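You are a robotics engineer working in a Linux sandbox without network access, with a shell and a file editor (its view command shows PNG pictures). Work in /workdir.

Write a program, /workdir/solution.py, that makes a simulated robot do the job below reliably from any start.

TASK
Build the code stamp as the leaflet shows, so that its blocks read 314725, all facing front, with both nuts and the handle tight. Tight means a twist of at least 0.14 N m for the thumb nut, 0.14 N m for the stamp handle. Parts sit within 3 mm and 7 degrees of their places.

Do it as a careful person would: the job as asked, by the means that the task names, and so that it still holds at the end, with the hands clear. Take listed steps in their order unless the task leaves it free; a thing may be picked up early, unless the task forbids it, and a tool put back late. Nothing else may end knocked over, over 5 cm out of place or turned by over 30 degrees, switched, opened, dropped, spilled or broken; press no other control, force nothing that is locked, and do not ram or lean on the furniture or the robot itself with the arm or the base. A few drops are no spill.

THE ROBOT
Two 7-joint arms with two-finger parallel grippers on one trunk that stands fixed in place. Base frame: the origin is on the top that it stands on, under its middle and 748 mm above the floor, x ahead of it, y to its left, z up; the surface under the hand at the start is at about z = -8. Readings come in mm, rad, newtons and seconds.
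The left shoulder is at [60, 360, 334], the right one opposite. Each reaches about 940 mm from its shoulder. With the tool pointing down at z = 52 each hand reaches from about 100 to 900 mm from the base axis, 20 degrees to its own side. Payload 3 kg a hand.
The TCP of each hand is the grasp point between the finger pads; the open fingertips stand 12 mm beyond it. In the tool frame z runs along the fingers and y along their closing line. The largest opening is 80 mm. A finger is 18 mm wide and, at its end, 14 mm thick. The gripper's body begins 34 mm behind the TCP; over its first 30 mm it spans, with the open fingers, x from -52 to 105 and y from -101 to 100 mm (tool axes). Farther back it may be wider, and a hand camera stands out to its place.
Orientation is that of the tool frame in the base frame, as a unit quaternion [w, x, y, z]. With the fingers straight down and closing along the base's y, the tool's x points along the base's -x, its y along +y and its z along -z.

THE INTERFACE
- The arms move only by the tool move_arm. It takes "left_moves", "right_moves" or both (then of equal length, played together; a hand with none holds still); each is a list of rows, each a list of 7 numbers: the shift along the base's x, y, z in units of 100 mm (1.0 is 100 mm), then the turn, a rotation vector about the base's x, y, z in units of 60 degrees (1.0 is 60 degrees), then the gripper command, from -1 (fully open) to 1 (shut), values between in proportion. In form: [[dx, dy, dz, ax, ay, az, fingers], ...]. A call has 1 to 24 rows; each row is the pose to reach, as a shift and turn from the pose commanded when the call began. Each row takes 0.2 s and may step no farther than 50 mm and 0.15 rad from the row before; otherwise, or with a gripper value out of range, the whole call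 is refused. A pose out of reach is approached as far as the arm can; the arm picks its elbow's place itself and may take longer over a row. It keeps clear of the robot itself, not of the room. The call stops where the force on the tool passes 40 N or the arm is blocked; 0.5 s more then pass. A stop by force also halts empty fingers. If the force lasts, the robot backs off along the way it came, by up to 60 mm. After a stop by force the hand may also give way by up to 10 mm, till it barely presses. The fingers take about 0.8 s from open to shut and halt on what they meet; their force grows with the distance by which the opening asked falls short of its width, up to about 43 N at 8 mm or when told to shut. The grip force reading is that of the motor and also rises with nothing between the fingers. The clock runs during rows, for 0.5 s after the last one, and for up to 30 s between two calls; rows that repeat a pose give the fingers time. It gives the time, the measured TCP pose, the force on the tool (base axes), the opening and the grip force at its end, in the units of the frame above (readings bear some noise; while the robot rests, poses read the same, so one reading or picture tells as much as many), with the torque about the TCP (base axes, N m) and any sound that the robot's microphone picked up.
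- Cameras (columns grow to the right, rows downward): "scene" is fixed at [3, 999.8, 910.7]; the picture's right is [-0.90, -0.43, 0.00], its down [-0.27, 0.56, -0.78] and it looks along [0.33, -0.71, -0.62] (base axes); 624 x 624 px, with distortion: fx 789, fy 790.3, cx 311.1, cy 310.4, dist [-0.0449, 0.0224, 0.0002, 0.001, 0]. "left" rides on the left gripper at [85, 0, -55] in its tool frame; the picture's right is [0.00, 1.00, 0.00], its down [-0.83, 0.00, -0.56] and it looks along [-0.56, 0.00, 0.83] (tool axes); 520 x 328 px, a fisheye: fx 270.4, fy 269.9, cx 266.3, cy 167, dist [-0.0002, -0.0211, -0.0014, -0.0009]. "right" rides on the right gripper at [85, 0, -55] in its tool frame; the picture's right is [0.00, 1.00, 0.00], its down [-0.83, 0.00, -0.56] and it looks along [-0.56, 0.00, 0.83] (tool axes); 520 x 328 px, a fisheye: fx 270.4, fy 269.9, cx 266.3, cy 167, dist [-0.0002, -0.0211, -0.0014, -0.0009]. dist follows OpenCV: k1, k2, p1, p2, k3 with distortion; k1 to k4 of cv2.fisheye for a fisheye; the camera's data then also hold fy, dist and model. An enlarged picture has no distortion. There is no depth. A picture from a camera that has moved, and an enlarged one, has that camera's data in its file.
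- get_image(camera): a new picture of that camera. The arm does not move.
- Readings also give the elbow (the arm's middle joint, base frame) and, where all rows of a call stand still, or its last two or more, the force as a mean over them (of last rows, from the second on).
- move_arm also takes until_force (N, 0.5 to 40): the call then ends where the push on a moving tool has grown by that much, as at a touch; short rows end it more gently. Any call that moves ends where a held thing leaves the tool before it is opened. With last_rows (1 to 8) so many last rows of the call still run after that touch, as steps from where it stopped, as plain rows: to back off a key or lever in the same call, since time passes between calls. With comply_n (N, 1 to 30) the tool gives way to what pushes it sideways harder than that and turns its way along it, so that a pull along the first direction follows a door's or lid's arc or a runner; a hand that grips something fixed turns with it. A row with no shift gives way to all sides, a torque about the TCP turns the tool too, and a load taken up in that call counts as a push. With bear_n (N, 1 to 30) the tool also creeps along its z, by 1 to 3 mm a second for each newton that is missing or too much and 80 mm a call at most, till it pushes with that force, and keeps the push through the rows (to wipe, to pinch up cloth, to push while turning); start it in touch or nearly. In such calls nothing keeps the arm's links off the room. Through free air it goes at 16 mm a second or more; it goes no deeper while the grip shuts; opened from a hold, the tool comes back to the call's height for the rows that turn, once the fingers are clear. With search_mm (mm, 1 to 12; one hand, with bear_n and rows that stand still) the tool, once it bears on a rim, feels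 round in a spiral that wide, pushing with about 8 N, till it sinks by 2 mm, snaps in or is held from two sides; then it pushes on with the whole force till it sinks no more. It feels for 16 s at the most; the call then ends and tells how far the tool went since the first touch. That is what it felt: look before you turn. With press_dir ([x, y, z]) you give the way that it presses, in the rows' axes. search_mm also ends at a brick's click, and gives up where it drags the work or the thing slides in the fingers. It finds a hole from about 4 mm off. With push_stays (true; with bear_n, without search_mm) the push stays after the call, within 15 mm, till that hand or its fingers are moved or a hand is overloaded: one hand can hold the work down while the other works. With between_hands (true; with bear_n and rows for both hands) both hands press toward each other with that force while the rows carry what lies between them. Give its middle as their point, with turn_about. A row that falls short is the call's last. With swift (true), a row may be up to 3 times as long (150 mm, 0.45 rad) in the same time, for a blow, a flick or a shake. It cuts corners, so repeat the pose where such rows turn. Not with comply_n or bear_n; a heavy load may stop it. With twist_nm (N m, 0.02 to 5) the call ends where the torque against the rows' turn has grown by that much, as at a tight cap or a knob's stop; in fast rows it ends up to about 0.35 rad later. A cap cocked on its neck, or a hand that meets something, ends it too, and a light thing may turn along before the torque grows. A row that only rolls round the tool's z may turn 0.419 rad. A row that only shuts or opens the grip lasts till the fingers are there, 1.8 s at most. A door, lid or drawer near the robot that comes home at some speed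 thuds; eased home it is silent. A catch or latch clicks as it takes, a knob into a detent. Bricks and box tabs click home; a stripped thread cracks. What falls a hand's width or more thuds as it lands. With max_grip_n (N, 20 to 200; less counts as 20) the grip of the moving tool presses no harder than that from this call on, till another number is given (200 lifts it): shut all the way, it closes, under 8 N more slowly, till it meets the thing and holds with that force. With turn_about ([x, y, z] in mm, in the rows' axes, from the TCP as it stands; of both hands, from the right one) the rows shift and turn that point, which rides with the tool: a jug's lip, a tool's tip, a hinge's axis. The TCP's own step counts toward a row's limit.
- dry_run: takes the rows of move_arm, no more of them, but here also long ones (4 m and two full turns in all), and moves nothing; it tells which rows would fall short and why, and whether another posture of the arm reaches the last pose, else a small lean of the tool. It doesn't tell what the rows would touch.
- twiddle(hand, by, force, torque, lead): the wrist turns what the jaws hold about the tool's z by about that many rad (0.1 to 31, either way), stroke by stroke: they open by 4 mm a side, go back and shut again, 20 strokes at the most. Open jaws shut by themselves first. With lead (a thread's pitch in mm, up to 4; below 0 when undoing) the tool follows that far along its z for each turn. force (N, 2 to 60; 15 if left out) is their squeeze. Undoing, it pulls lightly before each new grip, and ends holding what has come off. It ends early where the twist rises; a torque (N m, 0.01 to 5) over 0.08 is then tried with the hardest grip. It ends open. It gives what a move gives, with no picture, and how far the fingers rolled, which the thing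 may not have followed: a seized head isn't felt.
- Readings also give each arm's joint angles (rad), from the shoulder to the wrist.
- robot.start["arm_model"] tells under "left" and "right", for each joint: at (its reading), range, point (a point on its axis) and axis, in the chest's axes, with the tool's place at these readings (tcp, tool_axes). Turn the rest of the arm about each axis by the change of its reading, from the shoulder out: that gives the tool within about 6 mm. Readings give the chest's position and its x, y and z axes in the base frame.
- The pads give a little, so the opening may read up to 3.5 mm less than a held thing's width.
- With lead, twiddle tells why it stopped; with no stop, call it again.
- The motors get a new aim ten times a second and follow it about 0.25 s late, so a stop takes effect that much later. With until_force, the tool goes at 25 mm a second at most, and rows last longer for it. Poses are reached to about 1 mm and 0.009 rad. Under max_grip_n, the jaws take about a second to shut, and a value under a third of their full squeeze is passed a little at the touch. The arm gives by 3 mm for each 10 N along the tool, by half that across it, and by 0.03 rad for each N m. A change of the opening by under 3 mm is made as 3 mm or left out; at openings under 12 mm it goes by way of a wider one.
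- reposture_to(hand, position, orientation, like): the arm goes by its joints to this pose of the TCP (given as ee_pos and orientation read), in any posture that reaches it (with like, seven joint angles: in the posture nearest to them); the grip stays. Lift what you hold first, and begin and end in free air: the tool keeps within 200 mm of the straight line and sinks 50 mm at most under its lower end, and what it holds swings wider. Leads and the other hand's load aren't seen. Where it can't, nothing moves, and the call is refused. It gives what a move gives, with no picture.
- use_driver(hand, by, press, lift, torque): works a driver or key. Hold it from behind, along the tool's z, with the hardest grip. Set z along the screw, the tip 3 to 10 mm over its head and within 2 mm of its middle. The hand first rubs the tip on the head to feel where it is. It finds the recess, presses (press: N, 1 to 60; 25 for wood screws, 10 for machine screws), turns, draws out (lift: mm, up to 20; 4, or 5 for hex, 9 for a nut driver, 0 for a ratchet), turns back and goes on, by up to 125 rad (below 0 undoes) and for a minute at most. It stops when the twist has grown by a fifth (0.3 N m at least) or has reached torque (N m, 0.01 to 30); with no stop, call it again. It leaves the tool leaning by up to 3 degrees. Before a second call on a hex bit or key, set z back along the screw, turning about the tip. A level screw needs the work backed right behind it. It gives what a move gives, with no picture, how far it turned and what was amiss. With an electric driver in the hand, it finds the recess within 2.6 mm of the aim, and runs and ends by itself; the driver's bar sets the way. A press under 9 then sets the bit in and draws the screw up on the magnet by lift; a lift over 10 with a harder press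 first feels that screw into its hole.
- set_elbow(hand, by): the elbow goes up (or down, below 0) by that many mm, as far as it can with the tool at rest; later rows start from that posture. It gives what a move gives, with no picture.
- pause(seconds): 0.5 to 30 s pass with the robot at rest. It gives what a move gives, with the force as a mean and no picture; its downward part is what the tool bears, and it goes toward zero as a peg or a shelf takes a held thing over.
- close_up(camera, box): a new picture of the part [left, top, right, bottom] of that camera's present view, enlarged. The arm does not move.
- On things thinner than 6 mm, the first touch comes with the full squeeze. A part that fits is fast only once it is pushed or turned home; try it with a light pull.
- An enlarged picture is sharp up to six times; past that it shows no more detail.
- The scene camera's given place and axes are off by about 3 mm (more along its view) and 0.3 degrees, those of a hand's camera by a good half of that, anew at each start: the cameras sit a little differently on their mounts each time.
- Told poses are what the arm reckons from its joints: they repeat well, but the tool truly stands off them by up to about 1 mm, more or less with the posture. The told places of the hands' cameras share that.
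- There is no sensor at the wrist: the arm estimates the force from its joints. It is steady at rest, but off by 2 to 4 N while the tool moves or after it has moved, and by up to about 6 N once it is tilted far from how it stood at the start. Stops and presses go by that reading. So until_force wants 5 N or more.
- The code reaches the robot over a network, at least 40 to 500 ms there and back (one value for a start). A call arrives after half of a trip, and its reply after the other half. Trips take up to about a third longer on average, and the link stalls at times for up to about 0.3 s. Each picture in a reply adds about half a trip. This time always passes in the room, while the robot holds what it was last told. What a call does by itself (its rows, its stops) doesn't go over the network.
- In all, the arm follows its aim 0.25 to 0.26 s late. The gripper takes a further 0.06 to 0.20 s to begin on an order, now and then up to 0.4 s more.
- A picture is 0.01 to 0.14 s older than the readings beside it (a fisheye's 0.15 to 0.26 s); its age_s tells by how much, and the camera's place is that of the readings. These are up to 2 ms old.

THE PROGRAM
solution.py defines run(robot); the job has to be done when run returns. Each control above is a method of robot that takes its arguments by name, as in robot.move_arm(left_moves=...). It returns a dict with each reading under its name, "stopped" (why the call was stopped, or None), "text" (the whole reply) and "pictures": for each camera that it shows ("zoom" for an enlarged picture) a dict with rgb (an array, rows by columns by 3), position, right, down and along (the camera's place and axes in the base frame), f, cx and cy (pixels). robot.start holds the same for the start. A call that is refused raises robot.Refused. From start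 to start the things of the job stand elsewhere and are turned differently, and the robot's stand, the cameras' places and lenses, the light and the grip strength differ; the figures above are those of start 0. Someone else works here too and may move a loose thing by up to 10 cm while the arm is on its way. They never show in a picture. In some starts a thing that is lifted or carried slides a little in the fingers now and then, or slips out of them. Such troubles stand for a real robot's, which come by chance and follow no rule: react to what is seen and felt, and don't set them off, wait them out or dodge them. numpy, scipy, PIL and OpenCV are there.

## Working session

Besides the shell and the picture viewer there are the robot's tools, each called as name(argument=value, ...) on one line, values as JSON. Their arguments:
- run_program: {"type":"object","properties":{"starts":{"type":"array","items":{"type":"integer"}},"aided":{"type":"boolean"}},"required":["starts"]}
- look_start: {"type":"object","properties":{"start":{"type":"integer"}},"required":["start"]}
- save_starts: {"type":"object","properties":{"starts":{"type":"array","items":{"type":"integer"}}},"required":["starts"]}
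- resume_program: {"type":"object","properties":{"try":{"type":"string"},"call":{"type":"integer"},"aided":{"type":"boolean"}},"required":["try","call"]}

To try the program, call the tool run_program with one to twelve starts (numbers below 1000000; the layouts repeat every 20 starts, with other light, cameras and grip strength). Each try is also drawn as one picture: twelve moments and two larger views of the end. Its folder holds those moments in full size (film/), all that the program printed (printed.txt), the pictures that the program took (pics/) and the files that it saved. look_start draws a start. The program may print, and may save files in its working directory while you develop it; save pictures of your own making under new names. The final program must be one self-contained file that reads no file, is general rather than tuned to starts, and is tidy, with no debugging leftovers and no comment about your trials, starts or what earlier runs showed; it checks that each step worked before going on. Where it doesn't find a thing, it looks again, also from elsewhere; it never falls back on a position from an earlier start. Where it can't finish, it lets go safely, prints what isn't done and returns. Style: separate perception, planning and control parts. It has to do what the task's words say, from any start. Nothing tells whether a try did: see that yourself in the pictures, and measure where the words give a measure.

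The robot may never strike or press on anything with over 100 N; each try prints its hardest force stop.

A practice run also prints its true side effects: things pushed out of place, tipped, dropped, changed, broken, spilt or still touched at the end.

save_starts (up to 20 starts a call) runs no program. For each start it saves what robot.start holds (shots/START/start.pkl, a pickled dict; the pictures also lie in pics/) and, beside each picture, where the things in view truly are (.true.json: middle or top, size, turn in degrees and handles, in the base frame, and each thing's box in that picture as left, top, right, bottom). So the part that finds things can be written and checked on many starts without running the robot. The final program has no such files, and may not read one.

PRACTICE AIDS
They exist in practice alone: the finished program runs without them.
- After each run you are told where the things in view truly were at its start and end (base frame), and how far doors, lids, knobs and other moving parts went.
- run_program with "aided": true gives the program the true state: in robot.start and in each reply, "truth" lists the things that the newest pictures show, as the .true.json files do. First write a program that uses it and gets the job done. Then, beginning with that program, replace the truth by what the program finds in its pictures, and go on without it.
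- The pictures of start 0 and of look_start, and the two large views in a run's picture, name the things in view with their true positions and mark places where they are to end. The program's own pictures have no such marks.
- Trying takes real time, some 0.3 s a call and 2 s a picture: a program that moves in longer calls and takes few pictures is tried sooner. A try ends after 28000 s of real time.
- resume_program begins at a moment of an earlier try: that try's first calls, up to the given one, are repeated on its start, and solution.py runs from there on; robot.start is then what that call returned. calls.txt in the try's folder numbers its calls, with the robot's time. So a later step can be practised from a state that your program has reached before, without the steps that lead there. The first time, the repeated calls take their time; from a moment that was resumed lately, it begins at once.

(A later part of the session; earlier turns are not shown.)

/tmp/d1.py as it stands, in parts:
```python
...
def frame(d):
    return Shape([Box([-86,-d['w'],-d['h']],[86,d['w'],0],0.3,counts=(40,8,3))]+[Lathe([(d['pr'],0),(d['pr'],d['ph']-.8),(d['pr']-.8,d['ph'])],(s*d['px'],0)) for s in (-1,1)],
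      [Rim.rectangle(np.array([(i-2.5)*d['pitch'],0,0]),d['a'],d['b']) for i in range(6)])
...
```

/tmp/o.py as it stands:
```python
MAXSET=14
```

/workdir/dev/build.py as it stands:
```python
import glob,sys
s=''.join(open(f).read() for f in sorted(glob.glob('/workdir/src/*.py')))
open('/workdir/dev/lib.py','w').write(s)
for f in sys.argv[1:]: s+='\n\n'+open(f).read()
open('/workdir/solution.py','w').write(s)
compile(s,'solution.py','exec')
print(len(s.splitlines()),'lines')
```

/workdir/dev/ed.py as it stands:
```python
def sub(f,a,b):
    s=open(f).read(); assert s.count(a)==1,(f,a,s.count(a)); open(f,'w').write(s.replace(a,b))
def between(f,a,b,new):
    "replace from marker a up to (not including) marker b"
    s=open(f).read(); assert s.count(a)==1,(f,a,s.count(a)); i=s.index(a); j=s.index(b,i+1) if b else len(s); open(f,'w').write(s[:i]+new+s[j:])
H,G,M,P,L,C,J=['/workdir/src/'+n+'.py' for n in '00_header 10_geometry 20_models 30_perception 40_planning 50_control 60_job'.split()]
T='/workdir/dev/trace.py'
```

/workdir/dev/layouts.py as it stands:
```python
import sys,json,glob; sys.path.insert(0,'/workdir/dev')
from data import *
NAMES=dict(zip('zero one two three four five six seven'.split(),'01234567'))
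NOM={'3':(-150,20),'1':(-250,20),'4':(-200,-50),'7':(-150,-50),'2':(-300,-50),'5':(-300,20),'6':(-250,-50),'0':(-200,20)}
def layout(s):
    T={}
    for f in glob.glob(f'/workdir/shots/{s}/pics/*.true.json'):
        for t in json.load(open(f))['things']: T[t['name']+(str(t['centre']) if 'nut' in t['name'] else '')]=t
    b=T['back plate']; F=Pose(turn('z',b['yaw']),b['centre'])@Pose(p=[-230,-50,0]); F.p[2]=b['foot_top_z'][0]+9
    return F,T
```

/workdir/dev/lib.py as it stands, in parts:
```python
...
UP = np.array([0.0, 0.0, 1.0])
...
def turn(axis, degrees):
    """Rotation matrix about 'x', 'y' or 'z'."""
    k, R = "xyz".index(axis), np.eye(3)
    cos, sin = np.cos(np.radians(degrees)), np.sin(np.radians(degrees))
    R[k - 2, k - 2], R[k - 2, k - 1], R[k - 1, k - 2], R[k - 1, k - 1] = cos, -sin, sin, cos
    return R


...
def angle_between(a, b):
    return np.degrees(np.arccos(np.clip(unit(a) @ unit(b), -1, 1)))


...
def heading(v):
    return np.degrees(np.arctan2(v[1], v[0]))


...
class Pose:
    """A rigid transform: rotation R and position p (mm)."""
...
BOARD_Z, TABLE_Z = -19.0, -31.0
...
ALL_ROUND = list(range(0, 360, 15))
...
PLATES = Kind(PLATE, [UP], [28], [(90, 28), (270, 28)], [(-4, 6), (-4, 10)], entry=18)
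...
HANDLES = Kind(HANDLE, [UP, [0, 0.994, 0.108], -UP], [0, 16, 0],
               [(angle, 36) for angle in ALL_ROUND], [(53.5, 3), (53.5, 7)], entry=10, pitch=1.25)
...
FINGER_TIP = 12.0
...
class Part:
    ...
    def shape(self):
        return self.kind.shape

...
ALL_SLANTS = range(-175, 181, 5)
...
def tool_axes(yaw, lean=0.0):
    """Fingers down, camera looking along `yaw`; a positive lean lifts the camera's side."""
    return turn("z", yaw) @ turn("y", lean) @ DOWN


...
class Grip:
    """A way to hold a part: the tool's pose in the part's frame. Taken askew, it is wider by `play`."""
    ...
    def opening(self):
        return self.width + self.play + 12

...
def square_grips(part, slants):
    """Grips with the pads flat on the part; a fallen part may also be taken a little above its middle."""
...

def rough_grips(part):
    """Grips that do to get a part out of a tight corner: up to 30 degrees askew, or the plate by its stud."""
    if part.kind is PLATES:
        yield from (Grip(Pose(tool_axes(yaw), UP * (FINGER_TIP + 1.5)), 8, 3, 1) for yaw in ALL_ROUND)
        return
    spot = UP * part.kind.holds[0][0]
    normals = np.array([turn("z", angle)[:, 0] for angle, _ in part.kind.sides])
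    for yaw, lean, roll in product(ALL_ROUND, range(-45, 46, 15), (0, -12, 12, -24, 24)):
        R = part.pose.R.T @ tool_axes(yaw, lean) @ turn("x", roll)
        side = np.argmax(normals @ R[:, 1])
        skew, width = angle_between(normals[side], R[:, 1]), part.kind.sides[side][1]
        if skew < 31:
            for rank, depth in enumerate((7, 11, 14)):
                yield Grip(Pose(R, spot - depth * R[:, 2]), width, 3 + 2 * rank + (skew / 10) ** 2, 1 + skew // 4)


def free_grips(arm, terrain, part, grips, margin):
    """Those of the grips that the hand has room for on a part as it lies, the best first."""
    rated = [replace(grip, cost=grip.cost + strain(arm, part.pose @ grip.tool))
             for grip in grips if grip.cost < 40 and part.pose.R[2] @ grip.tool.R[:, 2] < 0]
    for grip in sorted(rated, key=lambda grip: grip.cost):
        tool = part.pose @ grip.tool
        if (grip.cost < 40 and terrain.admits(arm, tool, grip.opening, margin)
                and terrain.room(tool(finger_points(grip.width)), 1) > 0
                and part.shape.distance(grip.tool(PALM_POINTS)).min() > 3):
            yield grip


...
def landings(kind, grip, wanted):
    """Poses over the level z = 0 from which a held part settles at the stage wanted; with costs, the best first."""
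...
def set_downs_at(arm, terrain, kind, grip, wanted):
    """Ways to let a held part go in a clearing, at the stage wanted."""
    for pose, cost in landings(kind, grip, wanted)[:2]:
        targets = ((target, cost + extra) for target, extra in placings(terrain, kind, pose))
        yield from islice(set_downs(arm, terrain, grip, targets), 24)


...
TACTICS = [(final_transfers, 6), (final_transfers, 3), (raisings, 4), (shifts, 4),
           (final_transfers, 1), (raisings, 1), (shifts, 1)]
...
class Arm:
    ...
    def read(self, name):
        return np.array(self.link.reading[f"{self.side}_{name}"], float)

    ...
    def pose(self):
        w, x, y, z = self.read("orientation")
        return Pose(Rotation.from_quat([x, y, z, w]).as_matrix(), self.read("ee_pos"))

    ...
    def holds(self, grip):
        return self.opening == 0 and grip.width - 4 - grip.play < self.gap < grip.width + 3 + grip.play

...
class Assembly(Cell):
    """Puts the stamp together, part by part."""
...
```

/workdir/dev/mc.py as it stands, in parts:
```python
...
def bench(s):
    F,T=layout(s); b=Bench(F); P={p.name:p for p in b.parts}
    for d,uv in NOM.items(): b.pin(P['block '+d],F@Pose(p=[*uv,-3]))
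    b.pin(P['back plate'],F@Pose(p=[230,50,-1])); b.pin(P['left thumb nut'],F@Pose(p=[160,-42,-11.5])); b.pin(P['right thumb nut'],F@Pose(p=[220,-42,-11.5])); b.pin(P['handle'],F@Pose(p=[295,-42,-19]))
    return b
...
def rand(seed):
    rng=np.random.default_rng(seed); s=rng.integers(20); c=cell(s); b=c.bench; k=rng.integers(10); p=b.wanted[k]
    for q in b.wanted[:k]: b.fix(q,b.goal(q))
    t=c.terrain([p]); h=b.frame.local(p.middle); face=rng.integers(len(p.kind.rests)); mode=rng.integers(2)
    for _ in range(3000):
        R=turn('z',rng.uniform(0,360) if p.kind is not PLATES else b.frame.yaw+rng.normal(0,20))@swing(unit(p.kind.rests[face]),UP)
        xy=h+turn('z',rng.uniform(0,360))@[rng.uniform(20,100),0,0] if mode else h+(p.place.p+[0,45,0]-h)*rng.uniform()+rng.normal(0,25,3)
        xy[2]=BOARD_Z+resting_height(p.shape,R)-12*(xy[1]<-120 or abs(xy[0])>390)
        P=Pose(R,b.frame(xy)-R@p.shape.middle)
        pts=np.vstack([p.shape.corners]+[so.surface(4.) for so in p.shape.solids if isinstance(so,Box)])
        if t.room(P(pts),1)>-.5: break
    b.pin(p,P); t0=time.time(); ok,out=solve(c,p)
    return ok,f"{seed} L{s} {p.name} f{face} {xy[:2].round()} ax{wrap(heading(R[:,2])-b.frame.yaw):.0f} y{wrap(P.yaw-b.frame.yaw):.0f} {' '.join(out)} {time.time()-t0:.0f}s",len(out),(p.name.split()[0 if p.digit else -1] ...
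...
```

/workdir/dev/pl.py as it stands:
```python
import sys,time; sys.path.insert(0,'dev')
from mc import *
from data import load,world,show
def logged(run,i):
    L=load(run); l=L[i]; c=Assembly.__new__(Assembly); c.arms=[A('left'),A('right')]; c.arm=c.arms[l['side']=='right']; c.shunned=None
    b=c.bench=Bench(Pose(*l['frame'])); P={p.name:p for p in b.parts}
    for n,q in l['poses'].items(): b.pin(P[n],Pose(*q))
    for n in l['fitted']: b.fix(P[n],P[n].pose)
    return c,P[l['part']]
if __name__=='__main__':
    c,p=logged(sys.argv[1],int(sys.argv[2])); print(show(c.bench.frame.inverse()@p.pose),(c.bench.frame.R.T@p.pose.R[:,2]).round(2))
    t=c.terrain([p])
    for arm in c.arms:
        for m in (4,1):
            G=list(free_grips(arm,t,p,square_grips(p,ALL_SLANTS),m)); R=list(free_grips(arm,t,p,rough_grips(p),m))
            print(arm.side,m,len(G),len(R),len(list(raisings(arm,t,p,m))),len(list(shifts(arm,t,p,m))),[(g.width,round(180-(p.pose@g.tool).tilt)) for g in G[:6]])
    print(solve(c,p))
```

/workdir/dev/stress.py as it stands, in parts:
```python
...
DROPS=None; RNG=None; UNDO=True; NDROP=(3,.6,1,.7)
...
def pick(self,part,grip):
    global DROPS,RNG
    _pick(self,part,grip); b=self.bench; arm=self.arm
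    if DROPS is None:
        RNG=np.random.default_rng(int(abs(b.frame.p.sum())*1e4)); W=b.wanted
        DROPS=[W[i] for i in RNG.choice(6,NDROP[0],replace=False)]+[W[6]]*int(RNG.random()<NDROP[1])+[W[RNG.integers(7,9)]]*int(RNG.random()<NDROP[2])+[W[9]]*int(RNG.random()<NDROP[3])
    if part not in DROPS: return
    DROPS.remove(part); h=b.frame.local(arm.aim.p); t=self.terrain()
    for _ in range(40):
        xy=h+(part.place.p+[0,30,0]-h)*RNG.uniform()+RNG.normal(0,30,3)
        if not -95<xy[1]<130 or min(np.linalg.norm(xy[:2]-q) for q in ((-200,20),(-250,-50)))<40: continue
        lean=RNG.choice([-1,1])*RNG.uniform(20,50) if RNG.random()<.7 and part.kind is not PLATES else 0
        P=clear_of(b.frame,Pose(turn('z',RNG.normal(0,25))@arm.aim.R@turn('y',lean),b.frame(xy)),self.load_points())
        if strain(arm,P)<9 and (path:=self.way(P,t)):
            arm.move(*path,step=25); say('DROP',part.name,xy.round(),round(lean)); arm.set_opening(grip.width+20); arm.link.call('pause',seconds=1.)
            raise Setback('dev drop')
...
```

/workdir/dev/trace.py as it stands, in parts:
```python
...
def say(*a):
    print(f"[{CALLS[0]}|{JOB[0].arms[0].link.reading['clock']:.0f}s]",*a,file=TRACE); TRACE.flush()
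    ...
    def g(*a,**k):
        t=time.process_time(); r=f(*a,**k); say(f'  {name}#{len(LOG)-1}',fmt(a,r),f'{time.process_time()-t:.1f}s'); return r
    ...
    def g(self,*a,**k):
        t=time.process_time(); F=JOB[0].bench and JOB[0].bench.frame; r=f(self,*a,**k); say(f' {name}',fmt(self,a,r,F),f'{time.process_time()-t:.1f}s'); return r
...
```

```bash
cd /workdir && PYTHONPATH=dev python3 - <<'E'
from ed import *
between(L,'def rough_grips(part):','def free_grips','''def rough_grips(part):
    """Grips that do to get a part out of a tight corner: up to 30 degrees askew, by its ends, or the plate by its stud."""
    if part.kind is PLATES:
        yield from (Grip(Pose(tool_axes(yaw), UP * (FINGER_TIP + 1.5)), 8, 3, 1) for yaw in ALL_ROUND)
        return
    faces = [(turn("z", angle)[:, 0], width, UP * part.kind.holds[0][0]) for angle, width in part.kind.sides]
    if part.kind is not HANDLES:
        faces += [(end, np.ptp(part.shape.corners[:, 2]), part.shape.middle) for end in (UP, -UP)]
    for yaw, lean, roll in product(ALL_ROUND, range(-45, 46, 15), (0, -12, 12, -24, 24)):
        R = part.pose.R.T @ tool_axes(yaw, lean) @ turn("x", roll)
        normal, width, spot = max(faces, key=lambda face: face[0] @ R[:, 1])
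        skew = angle_between(normal, R[:, 1])
        if skew < 31:
            for rank, depth in enumerate((7, 11, 14)):
                yield Grip(Pose(R, spot - depth * R[:, 2]), width, 3 + 2 * rank + (skew / 10) ** 2, 1 + skew // 4)


''')
s=open('dev/mc.py').read()
s=s.replace("        xy[2]=BOARD_Z+resting","        if seed>=1000: xy=np.array([rng.uniform(-120,120),rng.uniform(-55,55),0]) if mode else np.array([rng.uniform(-320,-130) if p.digit else rng.uniform(130,320),rng.uniform(-70,70),0])\n        xy[2]=BOARD_Z+resting")
open('dev/mc.py','w').write(s)
E
python3 dev/build.py; python3 dev/pl.py 048_start147 57; timeout 560 python3 dev/mc.py 'range(1000,1110)' | grep -v '^ok' | cut -c1-700
```

```text
2230 lines
[ 59.26  49.46 -10.21] [-112.54  -89.63  -69.09] [ 1.   -0.03 -0.  ]
left 4 0 58 0 474 []
left 1 0 59 0 474 []
right 4 0 58 0 545 []
right 1 0 59 0 545 []
(True, ['l:S4w32.0l0/0c7', 'l:R4w24l25/61c8', 'r:F6w24l0/0c2'])
FAIL 1000 L4 block 5 f3 [-53. -33.] ax43 y112 r:none l:none 7s
FAIL 1017 L19 handle f1 [-57.  43.] ax-9 y81 r:none l:none 6s
FAIL 1063 L8 handle f1 [ 30. -40.] ax-167 y-77 l:none r:none 7s
FAIL 1067 L0 handle f2 [-8. 42.] ax-16 y53 r:none l:none 17s
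FAIL 1082 L11 back plate f0 [307.  -9.] ax93 y-6 l:none r:none 1s
FAIL 1090 L5 back plate f0 [296.  -0.] ax79 y4 l:none r:none 1s
FAIL 1096 L11 handle f2 [-31.  48.] ax-149 y-80 r:none l:none 18s
('block', 0) 15 / 15 1.3; ('block', 1) 15 / 15 3.3; ('block', 2) 14 / 14 2.8; ('block', 3) 20 / 21 4.3; ('handle', 0) 3 / 3 1.0; ('handle', 1) 4 / 6 2.5; ('handle', 2) 3 / 5 3.0; ('nut', 0) 8 / 8 1.1; ('nut', 1) 9 / 9 2.4; ('nut', 2) 7 / 7 5.4; ('plate', 0) 5 / 7 1.9; 
```

```bash
cd /workdir && PYTHONPATH=dev python3 - <<'E'
from ed import *
between(L,'    faces = [(turn("z", angle)[:, 0], width, UP','            for rank, depth in enumerate((7, 11, 14))','''    length = np.ptp(part.shape.corners[:, 2])
    faces = [(turn("z", angle)[:, 0], width, UP * part.kind.holds[0][0], 31) for angle, width in part.kind.sides]
    faces += [(end, length, part.shape.middle, min(31, np.degrees(12 / length))) for end in (UP, -UP)]
    for yaw, lean, roll in product(ALL_ROUND, range(-45, 46, 15), (0, -12, 12, -24, 24)):
        R = part.pose.R.T @ tool_axes(yaw + heading(part.pose.R[:, 2]), lean) @ turn("x", roll)
        normal, width, spot, most = max(faces, key=lambda face: face[0] @ R[:, 1])
        skew = angle_between(normal, R[:, 1])
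        if skew < most:
''')
sub(L,'"""Grips that do to get a part out of a tight corner: up to 30 degrees askew, by its ends, or the plate by its stud."""','"""Grips that do to get a part out of a tight corner: askew, by its ends, or the plate by its stud."""')
sub(L,"        return self.width + self.play + 12","        return min(self.width + self.play + 12, 80)")
E
python3 dev/build.py; python3 dev/pl.py 048_start147 57 | tail -1; timeout 560 python3 dev/mc.py '[1000,1017,1063]' | cut -c1-200
cat > dev/ends.py <<'E'
# dev shim: lays parts on their side, then forces a grip by the ends
PH={}
_plan0=Assembly.plan; _rough=rough_grips; _square=square_grips; _stage=stage
def plan2(self,part):
    global rough_grips,free_grips,TACTICS
    if part.name not in ('block 1','left thumb nut','handle'): return _plan0(self,part)
    if PH.get(part.name): return _plan0(self,part)
    T0=TACTICS; fg=free_grips
    def lay(arm,terrain,part,margin):
        G=[(g.cost+f[0][1],g) for g in free_grips(arm,terrain,part,square_grips(part,ALL_SLANTS),margin) if (f:=landings(part.kind,g,1))]
        return islice((t for _,g in sorted(G,key=lambda e:e[0])[:24] for t in set_downs_at(arm,terrain,part.kind,g,1)),200)
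    try:
        if part.pose.tilt<30: TACTICS=[(lay,3)]+T0
        else:
            PH[part.name]=1; TACTICS=[(shifts,3)]; say('ENDS',part.name)
            free_grips=lambda a,t,p,G,m:fg(a,t,p,[g for g in G if abs(g.tool.R[2,1])>.8],m)
        return _plan0(self,part)
    finally: TACTICS=T0; free_grips=fg
Assembly.plan=plan2
E
printf "MAXSET=30\nUNDO=False\n" > /tmp/o.py; cat >> /tmp/o.py <<'E'
_prep=Assembly.prepare
def prepare(self):
    global DROPS
    r=_prep(self); ends=int(abs(self.bench.frame.p.sum())*1e3)%3==0; say('MODE ends' if ends else 'MODE drops')
    if ends: DROPS=[]
    else: PH.update({'block 1':1,'left thumb nut':1,'handle':1})
    return r
Assembly.prepare=prepare
E
sed -i 's/xy=h+(part.place.p+\[0,30,0\]-h)\*RNG.uniform()+RNG.normal(0,30,3)/xy=h+(part.place.p+[0,25,0]-h)*RNG.uniform()**.5+RNG.normal(0,15,3)/; s/RNG.uniform(20,50) if RNG.random()<.7/RNG.uniform(10,30) if RNG.random()<.6/' dev/stress.py
python3 dev/build.py dev/trace.py dev/stress.py dev/ends.py /tmp/o.py
```

```text
2230 lines
(True, ['l:S4w32.0l0/0c6', 'l:R4w24l25/61c8', 'r:F6w24l0/0c2'])
FAIL 1000 L4 block 5 f3 [-53. -33.] ax43 y112 r:none l:none 6s
ok   1017 L19 handle f1 [-57.  43.] ax-9 y81 r:S4w71.5l0/0c5 r:R4w36l24/60c3 r:F6w36l0/0c0 4s
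ok   1063 L8 handle f1 [ 30. -40.] ax-167 y-77 l:S4w71.5l15/15c9 l:R4w36l19/65c3 l:F6w36l0/0c0 4s
('block', 3) 0 / 1 2.0; ('handle', 1) 2 / 2 3.0; 
2424 lines
```

run_program(starts=[152,153,154,155,156,157,158,159,147])

```text
start 152: the program ran to its end; ended at 1353 s after 957 calls; force stops 0; side effects: none; picture: runs/049_start152/film.png
truly, at the start (base frame, mm): number one block middle [278.0, 160.0, 26.0], turned -85.0 degrees; number two block middle [204.0, 204.0, 26.0], turned -85.0 degrees; number three block middle [288.0, 61.0, 26.0], turned -85.0 degrees; number four block middle [213.0, 104.0, 26.0], turned -85.0 degrees; number five block middle [274.0, 210.0, 26.0], turned -85.0 degrees; number seven block middle [218.0, 54.0, 26.0], turned -85.0 degrees; back plate middle [353.0, -315.0, 29.0], turned -85.0 degrees; thumb nut middle [257.0, -253.0, 17.0], turned -85.0 degrees; thumb nut middle [270.0, -318.0, 17.0], turned 121.0 degrees; stamp handle middle [270.0, -388.0, 45.0], turned -85.0 degrees; leaflet middle [574.0, -41.0, 130.0], turned -84.0 degrees; number zero block middle [283.0, 111.0, 26.0], turned -85.0 degrees; stamp frame middle [282.0, -90.0, 38.0], turned -85.0 degrees; stamp kit board middle [312.0, -87.0, 12.0], turned -85.0 degrees; number six block middle [209.0, 154.0, 26.0], turned -85.0 degrees
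truly, at the end (base frame, mm): number one block middle [280.0, -61.0, 28.0], turned -85.0 degrees; number two block middle [472.0, -19.0, 17.0], turned 6.0 degrees; number three block middle [277.0, -41.0, 28.0], turned -85.0 degrees; number four block middle [282.0, -81.0, 28.0], turned -84.0 degrees; number five block middle [274.0, 210.0, 26.0], turned -85.0 degrees; number seven block middle [284.0, -101.0, 28.0], turned -85.0 degrees; back plate middle [353.0, -315.0, 29.0], turned -85.0 degrees; thumb nut middle [257.0, -253.0, 17.0], turned -85.0 degrees; thumb nut middle [270.0, -318.0, 17.0], turned 121.0 degrees; stamp handle middle [270.0, -388.0, 45.0], turned -85.0 degrees
Trying to install the block 4: dev drop
Trying to install the block 7: dev drop
Trying to install the block 7: the right arm was stopped: stopped in row 11 (right hand): the held thing left the tool; the commanded pose is now the measured one
Trying to install the block 2: dev drop
Trying to install the block 2: the left hand finds no way to move it
Trying to install the block 2: the right hand finds no way to move it
Trying to install the block 2: the left hand finds no way to move it
Trying to install the block 2: the right hand finds no way to move it
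Trying to install the block 2: the left hand finds no way to move it
Trying to install the block 2: the right hand finds no way to move it
Trying to install the block 2: the left hand finds no way to move it
Trying to install the block 2: the right hand finds no way to move it
Trying to install the block 2: the left hand finds no way to move it
Trying to install the block 2: the right hand finds no way to move it
Trying to install the block 2: the left hand finds no way to move it
Trying to install the block 2: the right hand finds no way to move it
Trying to install the block 2: the left hand finds no way to move it
Trying to install the block 2: the right hand finds no way to move it
Trying to install the block 2: the left hand finds no way to move it
Stopped: all attempts to install the block 2 failed.
Not done: the block 2 isn't fitted; the block 5 isn't fitted; the back plate isn't fitted; the left thumb nut isn't fitted; the right thumb nut isn't fitted; the handle isn't fitted.

start 153: the program ran to its end; ended at 3604 s after 1909 calls; force stops 0; side effects: none; picture: runs/049_start153/film.png
truly, at the start (base frame, mm): number one block middle [358.0, 308.0, 18.0], turned -98.0 degrees; number two block middle [295.0, 367.0, 18.0], turned -98.0 degrees; number three block middle [345.0, 209.0, 18.0], turned -98.0 degrees; number four block middle [282.0, 268.0, 18.0], turned -98.0 degrees; number five block middle [365.0, 358.0, 18.0], turned -98.0 degrees; number seven block middle [276.0, 218.0, 18.0], turned -98.0 degrees; back plate middle [325.0, -172.0, 22.0], turned -98.0 degrees; thumb nut middle [245.0, -90.0, 10.0], turned -98.0 degrees; thumb nut middle [237.0, -150.0, 10.0], turned -98.0 degrees; stamp handle middle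 [227.0, -224.0, 38.0], turned -98.0 degrees; leaflet middle [603.0, 24.0, 123.0], turned -98.0 degrees; red t-shirt middle [458.0, 556.0, 27.0], its own corners (two of the hem, then the upper outer ends) [[392.0, 571.0, -4.0], [451.0, 556.0, -4.0], [480.0, 462.0, -3.0], [410.0, 625.0, -5.0]], the middle of its top edge [556.0, 519.0, -4.0], 19% lying open; returns basket middle [465.0, 546.0, 23.0], turned -98.0 degrees; stamp kit board middle [335.0, 59.0, 4.0], turned -98.0 degrees; stamp frame middle [306.0, 63.0, 31.0], turned -98.0 degrees; number six block middle [289.0, 317.0, 18.0], turned -98.0 degrees
truly, at the end (base frame, mm): number one block middle [389.0, -13.0, 24.0], turned -167.0 degrees; number two block middle [331.0, -26.0, 34.0], turned -167.0 degrees; number three block middle [408.0, -9.0, 21.0], turned -168.0 degrees; number four block middle [370.0, -17.0, 27.0], turned -167.0 degrees; number five block middle [312.0, -30.0, 37.0], turned -167.0 degrees; number seven block middle [351.0, -21.0, 30.0], turned -167.0 degrees; back plate middle [365.0, -20.0, 54.0], turned -168.0 degrees; thumb nut middle [294.0, -36.0, 72.0], turned 10.0 degrees; thumb nut middle [436.0, -4.0, 48.0], turned -25.0 degrees; stamp handle middle [370.0, -20.0, 88.0], turned -130.0 degrees
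Trying to install the block 3: the right arm was stopped: stopped in row 8 (right hand): the held thing left the tool; the commanded pose is now the measured one
Trying to install the block 1: dev drop
Trying to install the block 4: the right arm was stopped: stopped in row 4 (right hand): the held thing left the tool; the commanded pose is now the measured one
Trying to install the block 4: the right arm was stopped: stopped in row 5 (right hand): the held thing left the tool; the commanded pose is now the measured one
Trying to install the block 4: the right arm was stopped: stopped in row 7 (right hand): the held thing left the tool; the commanded pose is now the measured one
Trying to install the left thumb nut: dev drop
Trying to install the left thumb nut: the left arm was stopped: stopped in row 5 (left hand): the held thing left the tool; the commanded pose is now the measured one
Trying to install the right thumb nut: it doesn't go into its place
Trying to install the right thumb nut: it doesn't go into its place
Trying to install the right thumb nut: it doesn't follow its thread
Trying to install the right thumb nut: it doesn't run down its thread: the twist at the wrist rose to the torque asked for
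Trying to install the handle: the left arm was stopped: stopped in row 5 (left hand): the held thing left the tool; the commanded pose is now the measured one
Trying to install the handle: it doesn't run down its thread: the twist at the wrist rose to the torque asked for
Trying to install the handle: the left arm was stopped: fell short
While clearing the hand: the left arm was stopped: fell short
Trying to install the handle: it isn't where it was
Trying to install the handle: the left hand finds no way to move it
Trying to install the handle: the right arm was stopped: fell short
While clearing the hand: the right arm was stopped: fell short
While clearing the hand: the right arm was stopped: fell short
While clearing the hand: the right arm was stopped: fell short
While clearing the hand: the right arm was stopped: fell short
Stopped: the handle can't be put down.
Not done: the handle isn't fitted.

start 154: the program ran to its end; ended at 2043 s after 1005 calls; force stops 0; side effects: none; picture: runs/049_start154/film.png
truly, at the start (base frame, mm): number one block middle [305.0, 212.0, 24.0], turned -84.0 degrees; number two block middle [230.0, 253.0, 24.0], turned -84.0 degrees; number three block middle [316.0, 112.0, 24.0], turned -84.0 degrees; number four block middle [241.0, 154.0, 24.0], turned -84.0 degrees; number five block middle [299.0, 261.0, 24.0], turned -84.0 degrees; number seven block middle [246.0, 104.0, 24.0], turned -84.0 degrees; back plate middle [388.0, -262.0, 27.0], turned -84.0 degrees; thumb nut middle [291.0, -203.0, 15.0], turned -84.0 degrees; thumb nut middle [298.0, -262.0, 15.0], turned -84.0 degrees; stamp handle middle [306.0, -337.0, 43.0], turned -84.0 degrees; number zero block middle [310.0, 162.0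, 24.0], turned -84.0 degrees; leaflet middle [611.0, -6.0, 129.0], turned -84.0 degrees; number six block middle [235.0, 204.0, 24.0], turned -84.0 degrees; red t-shirt middle [342.0, 476.0, 33.0], its own corners (two of the hem, then the upper outer ends) [[274.0, 475.0, 1.0], [335.0, 475.0, 2.0], [386.0, 390.0, 3.0], [278.0, 531.0, 1.0]], the middle of its top edge [446.0, 464.0, 2.0], 19% lying open; returns basket middle [351.0, 468.0, 28.0], turned -84.0 degrees; stamp frame middle [313.0, -39.0, 36.0], turned -84.0 degrees
truly, at the end (base frame, mm): number one block middle [310.0, -9.0, 26.0], turned -84.0 degrees; number two block middle [316.0, -69.0, 26.0], turned -84.0 degrees; number three block middle [308.0, 11.0, 26.0], turned -84.0 degrees; number four block middle [312.0, -29.0, 26.0], turned -84.0 degrees; number five block middle [319.0, -89.0, 26.0], turned -84.0 degrees; number seven block middle [314.0, -49.0, 26.0], turned -84.0 degrees; back plate middle [313.0, -39.0, 51.0], turned -84.0 degrees; thumb nut middle [305.0, 35.0, 57.0], turned 136.0 degrees; thumb nut middle [321.0, -112.0, 57.0], turned 44.0 degrees; stamp handle middle [313.0, -39.0, 85.0], turned 89.0 degrees
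Trying to install the block 5: the right arm was stopped: stopped in row 20 (right hand): the held thing left the tool; the commanded pose is now the measured one
Trying to install the block 5: it isn't between the fingers
Trying to install the block 5: there is no clear way for the arm
Trying to install the left thumb nut: the left arm was stopped: stopped in row 5 (left hand): the held thing left the tool; the commanded pose is now the measured one
The stamp is built and reads 314725.

start 155: the program ran to its end; ended at 1716 s after 829 calls; force stops 0; side effects: none; picture: runs/049_start155/film.png
truly, at the start (base frame, mm): number one block middle [386.0, 321.0, 23.0], turned -101.0 degrees; number two block middle [326.0, 383.0, 23.0], turned -101.0 degrees; number three block middle [367.0, 223.0, 23.0], turned -101.0 degrees; number four block middle [307.0, 285.0, 23.0], turned -101.0 degrees; number five block middle [395.0, 370.0, 23.0], turned -101.0 degrees; number seven block middle [298.0, 236.0, 23.0], turned -101.0 degrees; back plate middle [325.0, -156.0, 26.0], turned -101.0 degrees; thumb nut middle [249.0, -70.0, 14.0], turned -101.0 degrees; thumb nut middle [238.0, -129.0, 14.0], turned -101.0 degrees; stamp handle middle [281.0, -205.0, 23.0], turned -12.0 degrees; leaflet middle [613.0, 23.0, 127.0], turned -101.0 degrees; red t-shirt middle [499.0, 562.0, 31.0], its own corners (two of the hem, then the upper outer ends) [[434.0, 581.0, 0.0], [493.0, 563.0, 0.0], [516.0, 467.0, 2.0], [455.0, 634.0, 0.0]], the middle of its top edge [595.0, 520.0, 0.0], 19% lying open; returns basket middle [506.0, 552.0, 27.0], turned -101.0 degrees; stamp kit board middle [348.0, 73.0, 9.0], turned -101.0 degrees; stamp frame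 middle [319.0, 79.0, 35.0], turned -101.0 degrees; number six block middle [317.0, 334.0, 23.0], turned -101.0 degrees
truly, at the end (base frame, mm): number one block middle [324.0, 109.0, 25.0], turned -101.0 degrees; number two block middle [313.0, 49.0, 25.0], turned -101.0 degrees; number three block middle [328.0, 128.0, 25.0], turned -101.0 degrees; number four block middle [321.0, 88.0, 25.0], turned -101.0 degrees; number five block middle [309.0, 30.0, 25.0], turned -101.0 degrees; number seven block middle [316.0, 69.0, 25.0], turned -101.0 degrees; back plate middle [319.0, 79.0, 50.0], turned -101.0 degrees; thumb nut middle [304.0, 6.0, 56.0], turned 8.0 degrees; thumb nut middle [333.0, 151.0, 56.0], turned 174.0 degrees; stamp handle middle [319.0, 78.0, 84.0], turned 116.0 degrees
Trying to install the block 7: the right arm was stopped: stopped in row 7 (right hand): the held thing left the tool; the commanded pose is now the measured one
The stamp is built and reads 314725.

start 156: the program ran to its end; ended at 2098 s after 1094 calls; force stops 0; side effects: none; picture: runs/049_start156/film.png
truly, at the start (base frame, mm): number one block middle [386.0, 228.0, 21.0], turned -101.0 degrees; number two block middle [327.0, 290.0, 21.0], turned -101.0 degrees; number three block middle [368.0, 129.0, 21.0], turned -101.0 degrees; number four block middle [308.0, 191.0, 21.0], turned -101.0 degrees; number five block middle [395.0, 277.0, 21.0], turned -101.0 degrees; number seven block middle [316.0, 124.0, 21.0], turned 147.0 degrees; back plate middle [328.0, -250.0, 24.0], turned -101.0 degrees; thumb nut middle [252.0, -164.0, 12.0], turned -101.0 degrees; thumb nut middle [241.0, -223.0, 12.0], turned -101.0 degrees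; stamp handle middle [227.0, -297.0, 40.0], turned -101.0 degrees; leaflet middle [615.0, -69.0, 125.0], turned -101.0 degrees; number zero block middle [377.0, 179.0, 21.0], turned -101.0 degrees; number six block middle [317.0, 241.0, 21.0], turned -101.0 degrees; red t-shirt middle [499.0, 470.0, 29.0], its own corners (two of the hem, then the upper outer ends) [[434.0, 488.0, -2.0], [492.0, 471.0, -2.0], [516.0, 375.0, 0.0], [454.0, 541.0, -2.0]], the middle of its top edge [595.0, 428.0, -2.0], 19% lying open; returns basket middle [506.0, 460.0, 25.0], turned -101.0 degrees; stamp kit board middle [350.0, -20.0, 7.0], turned -101.0 degrees
truly, at the end (base frame, mm): number one block middle [327.0, 15.0, 23.0], turned -101.0 degrees; number two block middle [315.0, -44.0, 23.0], turned -101.0 degrees; number three block middle [330.0, 35.0, 23.0], turned -101.0 degrees; number four block middle [322.0, -4.0, 23.0], turned -101.0 degrees; number five block middle [312.0, -63.0, 23.0], turned -101.0 degrees; number seven block middle [319.0, -24.0, 23.0], turned -101.0 degrees; back plate middle [320.0, -14.0, 48.0], turned -101.0 degrees; thumb nut middle [335.0, 59.0, 54.0], turned 58.0 degrees; thumb nut middle [307.0, -87.0, 54.0], turned 140.0 degrees; stamp handle middle [320.0, -14.0, 82.0], turned -38.0 degrees
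Trying to install the block 4: the right arm was stopped: stopped in row 8 (right hand): the held thing left the tool; the commanded pose is now the measured one
Trying to install the block 4: the right arm was stopped: stopped in row 15 (right hand): the held thing left the tool; the commanded pose is now the measured one
Trying to install the block 4: it isn't where it was
Trying to install the block 4: it isn't where it was
Trying to install the block 7: dev drop
Trying to install the block 2: dev drop
Trying to install the back plate: dev drop
Trying to install the left thumb nut: dev drop
Trying to install the handle: dev drop
Trying to install the handle: the left arm was stopped: stopped in row 4 (left hand): the held thing left the tool; the commanded pose is now the measured one
The stamp is built and reads 314725.

start 157: the program ran to its end; ended at 1752 s after 961 calls; force stops 0; side effects: none; picture: runs/049_start157/film.png
truly, at the start (base frame, mm): number one block middle [304.0, 256.0, 27.0], turned -83.0 degrees; number two block middle [228.0, 298.0, 27.0], turned -83.0 degrees; number three block middle [316.0, 157.0, 27.0], turned -83.0 degrees; number four block middle [240.0, 198.0, 27.0], turned -83.0 degrees; number five block middle [298.0, 306.0, 27.0], turned -83.0 degrees; number seven block middle [246.0, 149.0, 27.0], turned -83.0 degrees; back plate middle [391.0, -217.0, 30.0], turned -83.0 degrees; thumb nut middle [293.0, -158.0, 18.0], turned -83.0 degrees; thumb nut middle [306.0, -201.0, 18.0], turned -175.0 degrees; stamp handle middle [310.0, -292.0, 46.0], turned -83.0 degrees; leaflet middle [611.0, 42.0, 131.0], turned -83.0 degrees; red t-shirt middle [339.0, 521.0, 35.0], its own corners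 (two of the hem, then the upper outer ends) [[271.0, 519.0, 4.0], [332.0, 520.0, 4.0], [383.0, 435.0, 6.0], [275.0, 576.0, 4.0]], the middle of its top edge [443.0, 510.0, 4.0], 19% lying open; returns basket middle [348.0, 514.0, 31.0], turned -83.0 degrees; number zero block middle [310.0, 207.0, 27.0], turned -83.0 degrees
truly, at the end (base frame, mm): number one block middle [310.0, 36.0, 28.0], turned -84.0 degrees; number three block middle [308.0, 56.0, 29.0], turned -84.0 degrees; number five block middle [319.0, -44.0, 29.0], turned -83.0 degrees; back plate middle [314.0, 6.0, 54.0], turned -83.0 degrees; thumb nut middle [322.0, -67.0, 60.0], turned 112.0 degrees; thumb nut middle [305.0, 80.0, 60.0], turned 17.0 degrees; stamp handle middle [314.0, 6.0, 88.0], turned -69.0 degrees
Trying to install the block 7: the right arm was stopped: stopped in row 5 (right hand): the held thing left the tool; the commanded pose is now the measured one
Trying to install the block 2: dev drop
Trying to install the block 2: it isn't between the fingers
Trying to install the block 5: dev drop
Trying to install the right thumb nut: dev drop
Trying to install the handle: dev drop
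The stamp is built and reads 314725.

start 158: the program ran to its end; ended at 2661 s after 1507 calls; force stops 0; side effects: none; picture: runs/049_start158/film.png
truly, at the start (base frame, mm): number one block middle [345.0, 334.0, 19.0], turned -104.0 degrees; number two block middle [289.0, 399.0, 19.0], turned -104.0 degrees; number three block middle [321.0, 237.0, 19.0], turned -104.0 degrees; number four block middle [265.0, 302.0, 19.0], turned -104.0 degrees; number five block middle [357.0, 382.0, 19.0], turned -104.0 degrees; number seven block middle [253.0, 254.0, 19.0], turned -104.0 degrees; back plate middle [260.0, -139.0, 23.0], turned -104.0 degrees; thumb nut middle [189.0, -50.0, 11.0], turned -104.0 degrees; thumb nut middle [175.0, -108.0, 11.0], turned -104.0 degrees; stamp handle middle [157.0, -181.0, 39.0], turned -104.0 degrees; leaflet middle [547.0, 2.0, 124.0], turned -103.0 degrees; red t-shirt middle [472.0, 569.0, 28.0], its own corners (two of the hem, then the upper outer ends) [[407.0, 591.0, -3.0], [465.0, 570.0, -3.0], [483.0, 473.0, -2.0], [431.0, 643.0, -4.0]], the middle of its top edge [565.0, 521.0, -3.0], 19% lying open; returns basket middle [478.0, 559.0, 24.0], turned -104.0 degrees; number zero block middle [333.0, 285.0, 19.0], turned -104.0 degrees; number six block middle [277.0, 351.0, 19.0], turned -104.0 degrees; stamp kit board middle [295.0, 89.0, 5.0], turned -104.0 degrees
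truly, at the end (base frame, mm): number one block middle [273.0, 124.0, 21.0], turned -104.0 degrees; number two block middle [258.0, 67.0, 21.0], turned -104.0 degrees; number three block middle [278.0, 144.0, 21.0], turned -104.0 degrees; number four block middle [268.0, 106.0, 21.0], turned -104.0 degrees; number five block middle [254.0, 47.0, 21.0], turned -104.0 degrees; number seven block middle [264.0, 86.0, 21.0], turned -104.0 degrees; back plate middle [266.0, 96.0, 47.0], turned 75.0 degrees; thumb nut middle [248.0, 24.0, 53.0], turned -157.0 degrees; thumb nut middle [284.0, 167.0, 53.0], turned 110.0 degrees; stamp handle middle [266.0, 96.0, 81.0], turned -159.0 degrees
Trying to install the block 3: dev drop
Trying to install the block 1: dev drop
Trying to install the block 7: dev drop
Trying to install the block 7: there is no clear way for the arm
Trying to install the back plate: dev drop
Trying to install the back plate: it doesn't go into its place
Trying to install the right thumb nut: dev drop
Trying to install the handle: dev drop
The stamp is built and reads 314725.

start 159: the program ran to its end; ended at 2373 s after 1342 calls; force stops 0; side effects: none; picture: runs/049_start159/film.png
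truly, at the start (base frame, mm): number one block middle [377.0, 167.0, 23.0], turned -98.0 degrees; number two block middle [315.0, 227.0, 23.0], turned -98.0 degrees; number three block middle [363.0, 68.0, 23.0], turned -98.0 degrees; number four block middle [301.0, 128.0, 23.0], turned -98.0 degrees; number five block middle [384.0, 217.0, 23.0], turned -98.0 degrees; number seven block middle [294.0, 78.0, 23.0], turned -98.0 degrees; back plate middle [340.0, -312.0, 27.0], turned -98.0 degrees; thumb nut middle [260.0, -230.0, 15.0], turned -98.0 degrees; thumb nut middle [266.0, -311.0, 15.0], turned -95.0 degrees; stamp handle middle [242.0, -364.0, 43.0], turned -98.0 degrees; leaflet middle [619.0, -119.0, 128.0], turned -98.0 degrees; red t-shirt middle [479.0, 414.0, 32.0], its own corners (two of the hem, then the upper outer ends) [[413.0, 430.0, 1.0], [473.0, 415.0, 1.0], [500.0, 320.0, 2.0], [431.0, 483.0, 0.0]], the middle of its top edge [577.0, 376.0, 1.0], 19% lying open; returns basket middle [487.0, 404.0, 28.0], turned -98.0 degrees; number zero block middle [370.0, 118.0, 23.0], turned -98.0 degrees; number six block middle [308.0, 177.0, 23.0], turned -98.0 degrees; stamp frame middle [322.0, -77.0, 36.0], turned -98.0 degrees
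truly, at the end (base frame, mm): number one block middle [326.0, -48.0, 25.0], turned -98.0 degrees; number two block middle [319.0, -108.0, 25.0], turned -98.0 degrees; number three block middle [329.0, -29.0, 25.0], turned -99.0 degrees; number four block middle [324.0, -69.0, 25.0], turned -98.0 degrees; number five block middle [316.0, -128.0, 25.0], turned -98.0 degrees; number seven block middle [321.0, -88.0, 25.0], turned -98.0 degrees; back plate middle [396.0, -59.0, 16.0], turned -102.0 degrees; thumb nut middle [260.0, -230.0, 15.0], turned -98.0 degrees; thumb nut middle [266.0, -311.0, 15.0], turned -95.0 degrees; stamp handle middle [242.0, -364.0, 43.0], turned -98.0 degrees
Trying to install the block 3: dev drop
Trying to install the block 4: dev drop
Trying to install the block 2: dev drop
Trying to install the back plate: dev drop
Trying to install the back plate: it doesn't go into its place
Trying to install the back plate: it doesn't go into its place
Trying to install the back plate: it doesn't go into its place
Trying to install the back plate: it doesn't go into its place
Trying to install the back plate: it doesn't go into its place
Trying to install the back plate: it doesn't go into its place
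Trying to install the back plate: it doesn't go into its place
Trying to install the back plate: it isn't between the fingers
Trying to install the back plate: the left hand finds no way to move it
Trying to install the back plate: the right hand finds no way to move it
Trying to install the back plate: the fingers met something on the way down
Trying to install the back plate: the fingers met something on the way down
Trying to install the back plate: the left hand finds no way to move it
Trying to install the back plate: the right hand finds no way to move it
Trying to install the back plate: the left hand finds no way to move it
Stopped: all attempts to install the back plate failed.
Not done: the back plate isn't fitted; the left thumb nut isn't fitted; the right thumb nut isn't fitted; the handle isn't fitted.

start 147: the program ran to its end; ended at 3094 s after 1750 calls; force stops 0; side effects: none; picture: runs/049_start147/film.png
truly, at the start (base frame, mm): number one block middle [315.0, 337.0, 24.0], turned -98.0 degrees; number two block middle [253.0, 397.0, 24.0], turned -98.0 degrees; number three block middle [301.0, 238.0, 24.0], turned -98.0 degrees; number four block middle [239.0, 298.0, 24.0], turned -98.0 degrees; number five block middle [322.0, 387.0, 24.0], turned -98.0 degrees; number seven block middle [232.0, 248.0, 24.0], turned -98.0 degrees; back plate middle [277.0, -142.0, 28.0], turned -98.0 degrees; thumb nut middle [198.0, -60.0, 16.0], turned -98.0 degrees; thumb nut middle [190.0, -120.0, 16.0], turned -98.0 degrees; stamp handle middle [179.0, -194.0, 44.0], turned -98.0 degrees; leaflet middle [557.0, 50.0, 129.0], turned -98.0 degrees; number six block middle [246.0, 347.0, 24.0], turned -98.0 degrees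; number zero block middle [308.0, 288.0, 24.0], turned -98.0 degrees; red t-shirt middle [418.0, 584.0, 33.0], its own corners (two of the hem, then the upper outer ends) [[352.0, 600.0, 2.0], [411.0, 585.0, 2.0], [439.0, 490.0, 3.0], [370.0, 653.0, 1.0]], the middle of its top edge [515.0, 546.0, 2.0], 19% lying open; returns basket middle [425.0, 574.0, 29.0], turned -98.0 degrees; stamp kit board middle [290.0, 88.0, 10.0], turned -98.0 degrees
truly, at the end (base frame, mm): number one block middle [265.0, 123.0, 26.0], turned -98.0 degrees; number two block middle [256.0, 63.0, 26.0], turned -98.0 degrees; number three block middle [268.0, 143.0, 26.0], turned -98.0 degrees; number four block middle [262.0, 103.0, 26.0], turned -98.0 degrees; number five block middle [253.0, 43.0, 26.0], turned -98.0 degrees; number seven block middle [259.0, 83.0, 26.0], turned -99.0 degrees; back plate middle [260.0, 93.0, 52.0], turned -99.0 degrees; thumb nut middle [271.0, 166.0, 58.0], turned 104.0 degrees; thumb nut middle [249.0, 20.0, 58.0], turned -95.0 degrees; stamp handle middle [260.0, 93.0, 86.0], turned 24.0 degrees
Trying to install the block 1: dev drop
Trying to install the block 1: it isn't between the fingers
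Trying to install the block 1: the right arm was stopped: stopped in row 20 (right hand): the held thing left the tool; the commanded pose is now the measured one
Trying to install the block 4: dev drop
Trying to install the block 4: the right arm was stopped: stopped in row 12 (right hand): the held thing left the tool; the commanded pose is now the measured one
Trying to install the block 5: dev drop
Trying to install the block 5: it isn't where it was
Trying to install the block 5: it isn't where it was
Trying to install the back plate: dev drop
Trying to install the left thumb nut: dev drop
Trying to install the right thumb nut: the right hand finds no way to move it
Trying to install the right thumb nut: the left hand finds no way to move it
Trying to install the right thumb nut: the right hand finds no way to move it
Trying to install the right thumb nut: the left arm was stopped: stopped in row 10 (left hand): the held thing left the tool; the commanded pose is now the measured one
Trying to install the right thumb nut: the left arm was stopped: stopped in row 12 (left hand): the held thing left the tool; the commanded pose is now the measured one
Trying to install the handle: dev drop
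The stamp is built and reads 314725.
```

```bash
cd /workdir; cp -r src bak/src_049; cat > dev/s.sh <<'E'
#!/bin/bash
# usage: s.sh run from-regex nlines [exclude-regex] : compact trace
awk "/$2/{f=1} f" /workdir/runs/$1/trace.txt | grep -v -E "untwist| dry |ODD|survey${4:+|$4}" | sed -E 's/  */ /g; s/\[ /[/g; s/ \]/]/g; s/-0\.([] ])/0\1/g; s/\.([] ])/\1/g; s/ [0-9.]+s$//; s/\|[0-9]+s\]//; s/^\[//; s/; the commanded pose.*//; s/the twist at the wrist rose to the torque asked for/STOP/' | cut -c1-${W:-125} | head -$3
E
chmod +x dev/s.sh; dev/s.sh 049_start153 '===== 7' 62 'plan|measure_held' 
```

```text
598 ===== 7 install back plate
618 measure#98 back plate [232 48.4 0.5][0.1 0 -180] q0.83
625 remeasure#99 [232.1 48 0.6][-0.3 0.3 180] d[-0.3 0 0.2] q0.92
632 measure_seat #100 [1.5 -0.3 0][0 0 0]
638 feel short 3.5 [-0.2 -0.1 3.5] F[1.3 -1.2 0.6] gap27.0 gf44.4
642 remeasure#102 [0.3 1 23.5][-0.2 0 -179.9] d[1.1 -0.3 -0.9] q0.92
642 ===== 8 install left thumb nut
655 measure#105 left thumb nut [160.1 -41.5 -11][0 0.1 62.6] q0.95
662 remeasure#106 [159.7 -41.3 -10.5][0 -0.2 62.6] d[0.2 0.3 0.5] q0.94
667 DROP left thumb nut [-5 2 -9] 0
669 SETBACK dev drop
693 measure#110 left thumb nut [-10.4 0.6 23.3][170.9 -0.1 -131] q0.35
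709 measure#112 left thumb nut [-84.3 18.4 -5.4][83.9 0 179.8] q0.26
717 measure#114 left thumb nut [-90.2 -12.7 -6.7][84.3 -0.1 -89.4] q0.23
753 measure#120 left thumb nut [220 -41.6 -9.9][-0.1 0 -5.4] q0.94
760 remeasure#121 [219.8 -41.7 -9.9][-0.2 0.1 -5.4] d[0 0.2 0] q0.95
765 move_arm 0 stopped in row 5 (left hand): the held thing left the tool
765 SETBACK the left arm was stopped: stopped in row 5 (left hand): the held thing left the tool
784 measure#124 left thumb nut [216.9 -41.8 -10.4][-0.1 0 13.5] q0.94
791 remeasure#125 [216.9 -41.6 -10][0.5 -0.4 13.4] d[0.2 0 0.4] q0.94
798 measure_thread#126 q1.00
798 measure_seat #126 [-0.5 0.4 0][0 0 0]
804 feel short 9.5 [-0.1 -0.1 9.5] F[1 -0.9 -0.7] gap24.7 gf43.5
807 measure_on_axis#128 [-74.3 -0.3 38][0 0 90.1] q0.97
808 twiddle 15.1 None ['fingers rolled: 15.08', 'strokes: 6'] [-75.3 -1.7 41.6][-180 -0.2 65.2] 38.8
810 measure_on_axis#129 [-74.5 -1 35.7][-0.3 -0.5 90.1] q0.95
811 twiddle 15.1 None ['fingers rolled: 15.08', 'strokes: 6'] [-74.5 -2.2 37.2][-179.4 0.3 100.3] 38.8
813 measure_on_axis#130 [-75 -1.3 33.3][-0.3 -0.8 90.2] q0.94
814 twiddle 12.7 None ['fingers rolled: 12.671', 'strokes: 6'] [-74.1 -1.2 35.2][-179.5 0.4 94.7] 38.8
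816 measure_on_axis#131 [-73.8 -0.9 31.2][-0.3 -1 90.2] q0.94
819 remeasure#132 [-76.2 0.3 29.5][0.6 -1 90.2] d[1.4 2.2 -1.8] q0.90
819 ===== 9 install right thumb nut
836 measure#135 right thumb nut [24.4 49.6 -4.5][89.6 0 133.2] q0.93
844 remeasure#136 [24.7 51.1 -5.6][90 0.2 133.1] d[1.5 -0.5 -1.1] q0.96
848 remeasure#137 [24.6 51.1 -6][90.1 0.4 133] d[0 0.1 -0.3] q0.97
858 feel short 0.6 [0.1 -0.3 0.5] F[2.3 -1.7 0.6] gap24.7 gf43.9
873 measure#141 right thumb nut [62.2 76 -10.3][0 0 36] q0.93
880 remeasure#142 [62.3 75.7 -10.6][0.4 0 36] d[-0.3 0 -0.3] q0.95
887 measure_thread#143 q0.89
887 measure_seat #143 [3.7 3.4 0][0 0 0]
893 feel short 13.5 [0.2 -0.1 13.5] F[0.8 0.5 0.9] gap24.7 gf44.1
898 feel short 13.3 [0.1 0 13.3] F[0.7 -0.5 -0.1] gap24.7 gf44.4
903 feel short 13.3 [0.3 0.3 13.3] F[0.8 -1.2 -0.6] gap24.7 gf43.7
908 feel short 13.5 [0.5 0.1 13.5] F[1.5 -0.1 -1.8] gap24.7 gf44.1
913 feel short 13.5 [0.3 0.5 13.5] F[0.8 -0.9 0] gap24.7 gf43.9
918 feel short 13.3 [-0.5 0.1 13.3] F[1.1 0 -0.5] gap24.7 gf44.0
919 SETBACK it doesn't go into its place
928 feel short 2.7 [-0.5 0 2.6] F[1.7 0.6 -0.5] gap24.7 gf44.2
944 measure_stamp#152 [-4.3 -3.1 0][0 0 -0.2] q0.61
957 measure#155 right thumb nut [33.7 78.2 -10.5][-0.1 0 20.4] q0.93
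964 remeasure#156 [33.3 78.6 -10.6][0.8 -0.1 20.4] d[0.4 0.3 -0.1] q0.96
971 measure_thread#157 q0.89
971 measure_seat #157 [-2.5 3 0][0 0 0]
977 feel short 13.5 [-0.1 -0.5 13.5] F[0.8 -0.2 -0.1] gap24.7 gf43.8
982 feel short 13.4 [0.8 -0.3 13.3] F[1 1.2 -0.1] gap24.7 gf43.9
987 feel short 13.1 [0.2 -0.2 13.1] F[0.1 -0.5 0.4] gap24.7 gf43.7
992 feel short 13.4 [-0.1 -0.7 13.4] F[-0.2 0.2 0.6] gap24.7 gf43.8
997 feel short 13.6 [0.1 0.4 13.6] F[0.2 -0.4 -1.8] gap24.7 gf44.1
1002 feel short 13.7 [-0.1 0.3 13.7] F[1.9 -1.2 0.5] gap24.7 gf44.2
1003 SETBACK it doesn't go into its place
1012 feel short 2.5 [0.5 0.4 2.4] F[0.6 -0.1 0.4] gap24.7 gf44.0
1028 measure_stamp#166 [2.9 -3.1 0][0 0 0] q0.64
```

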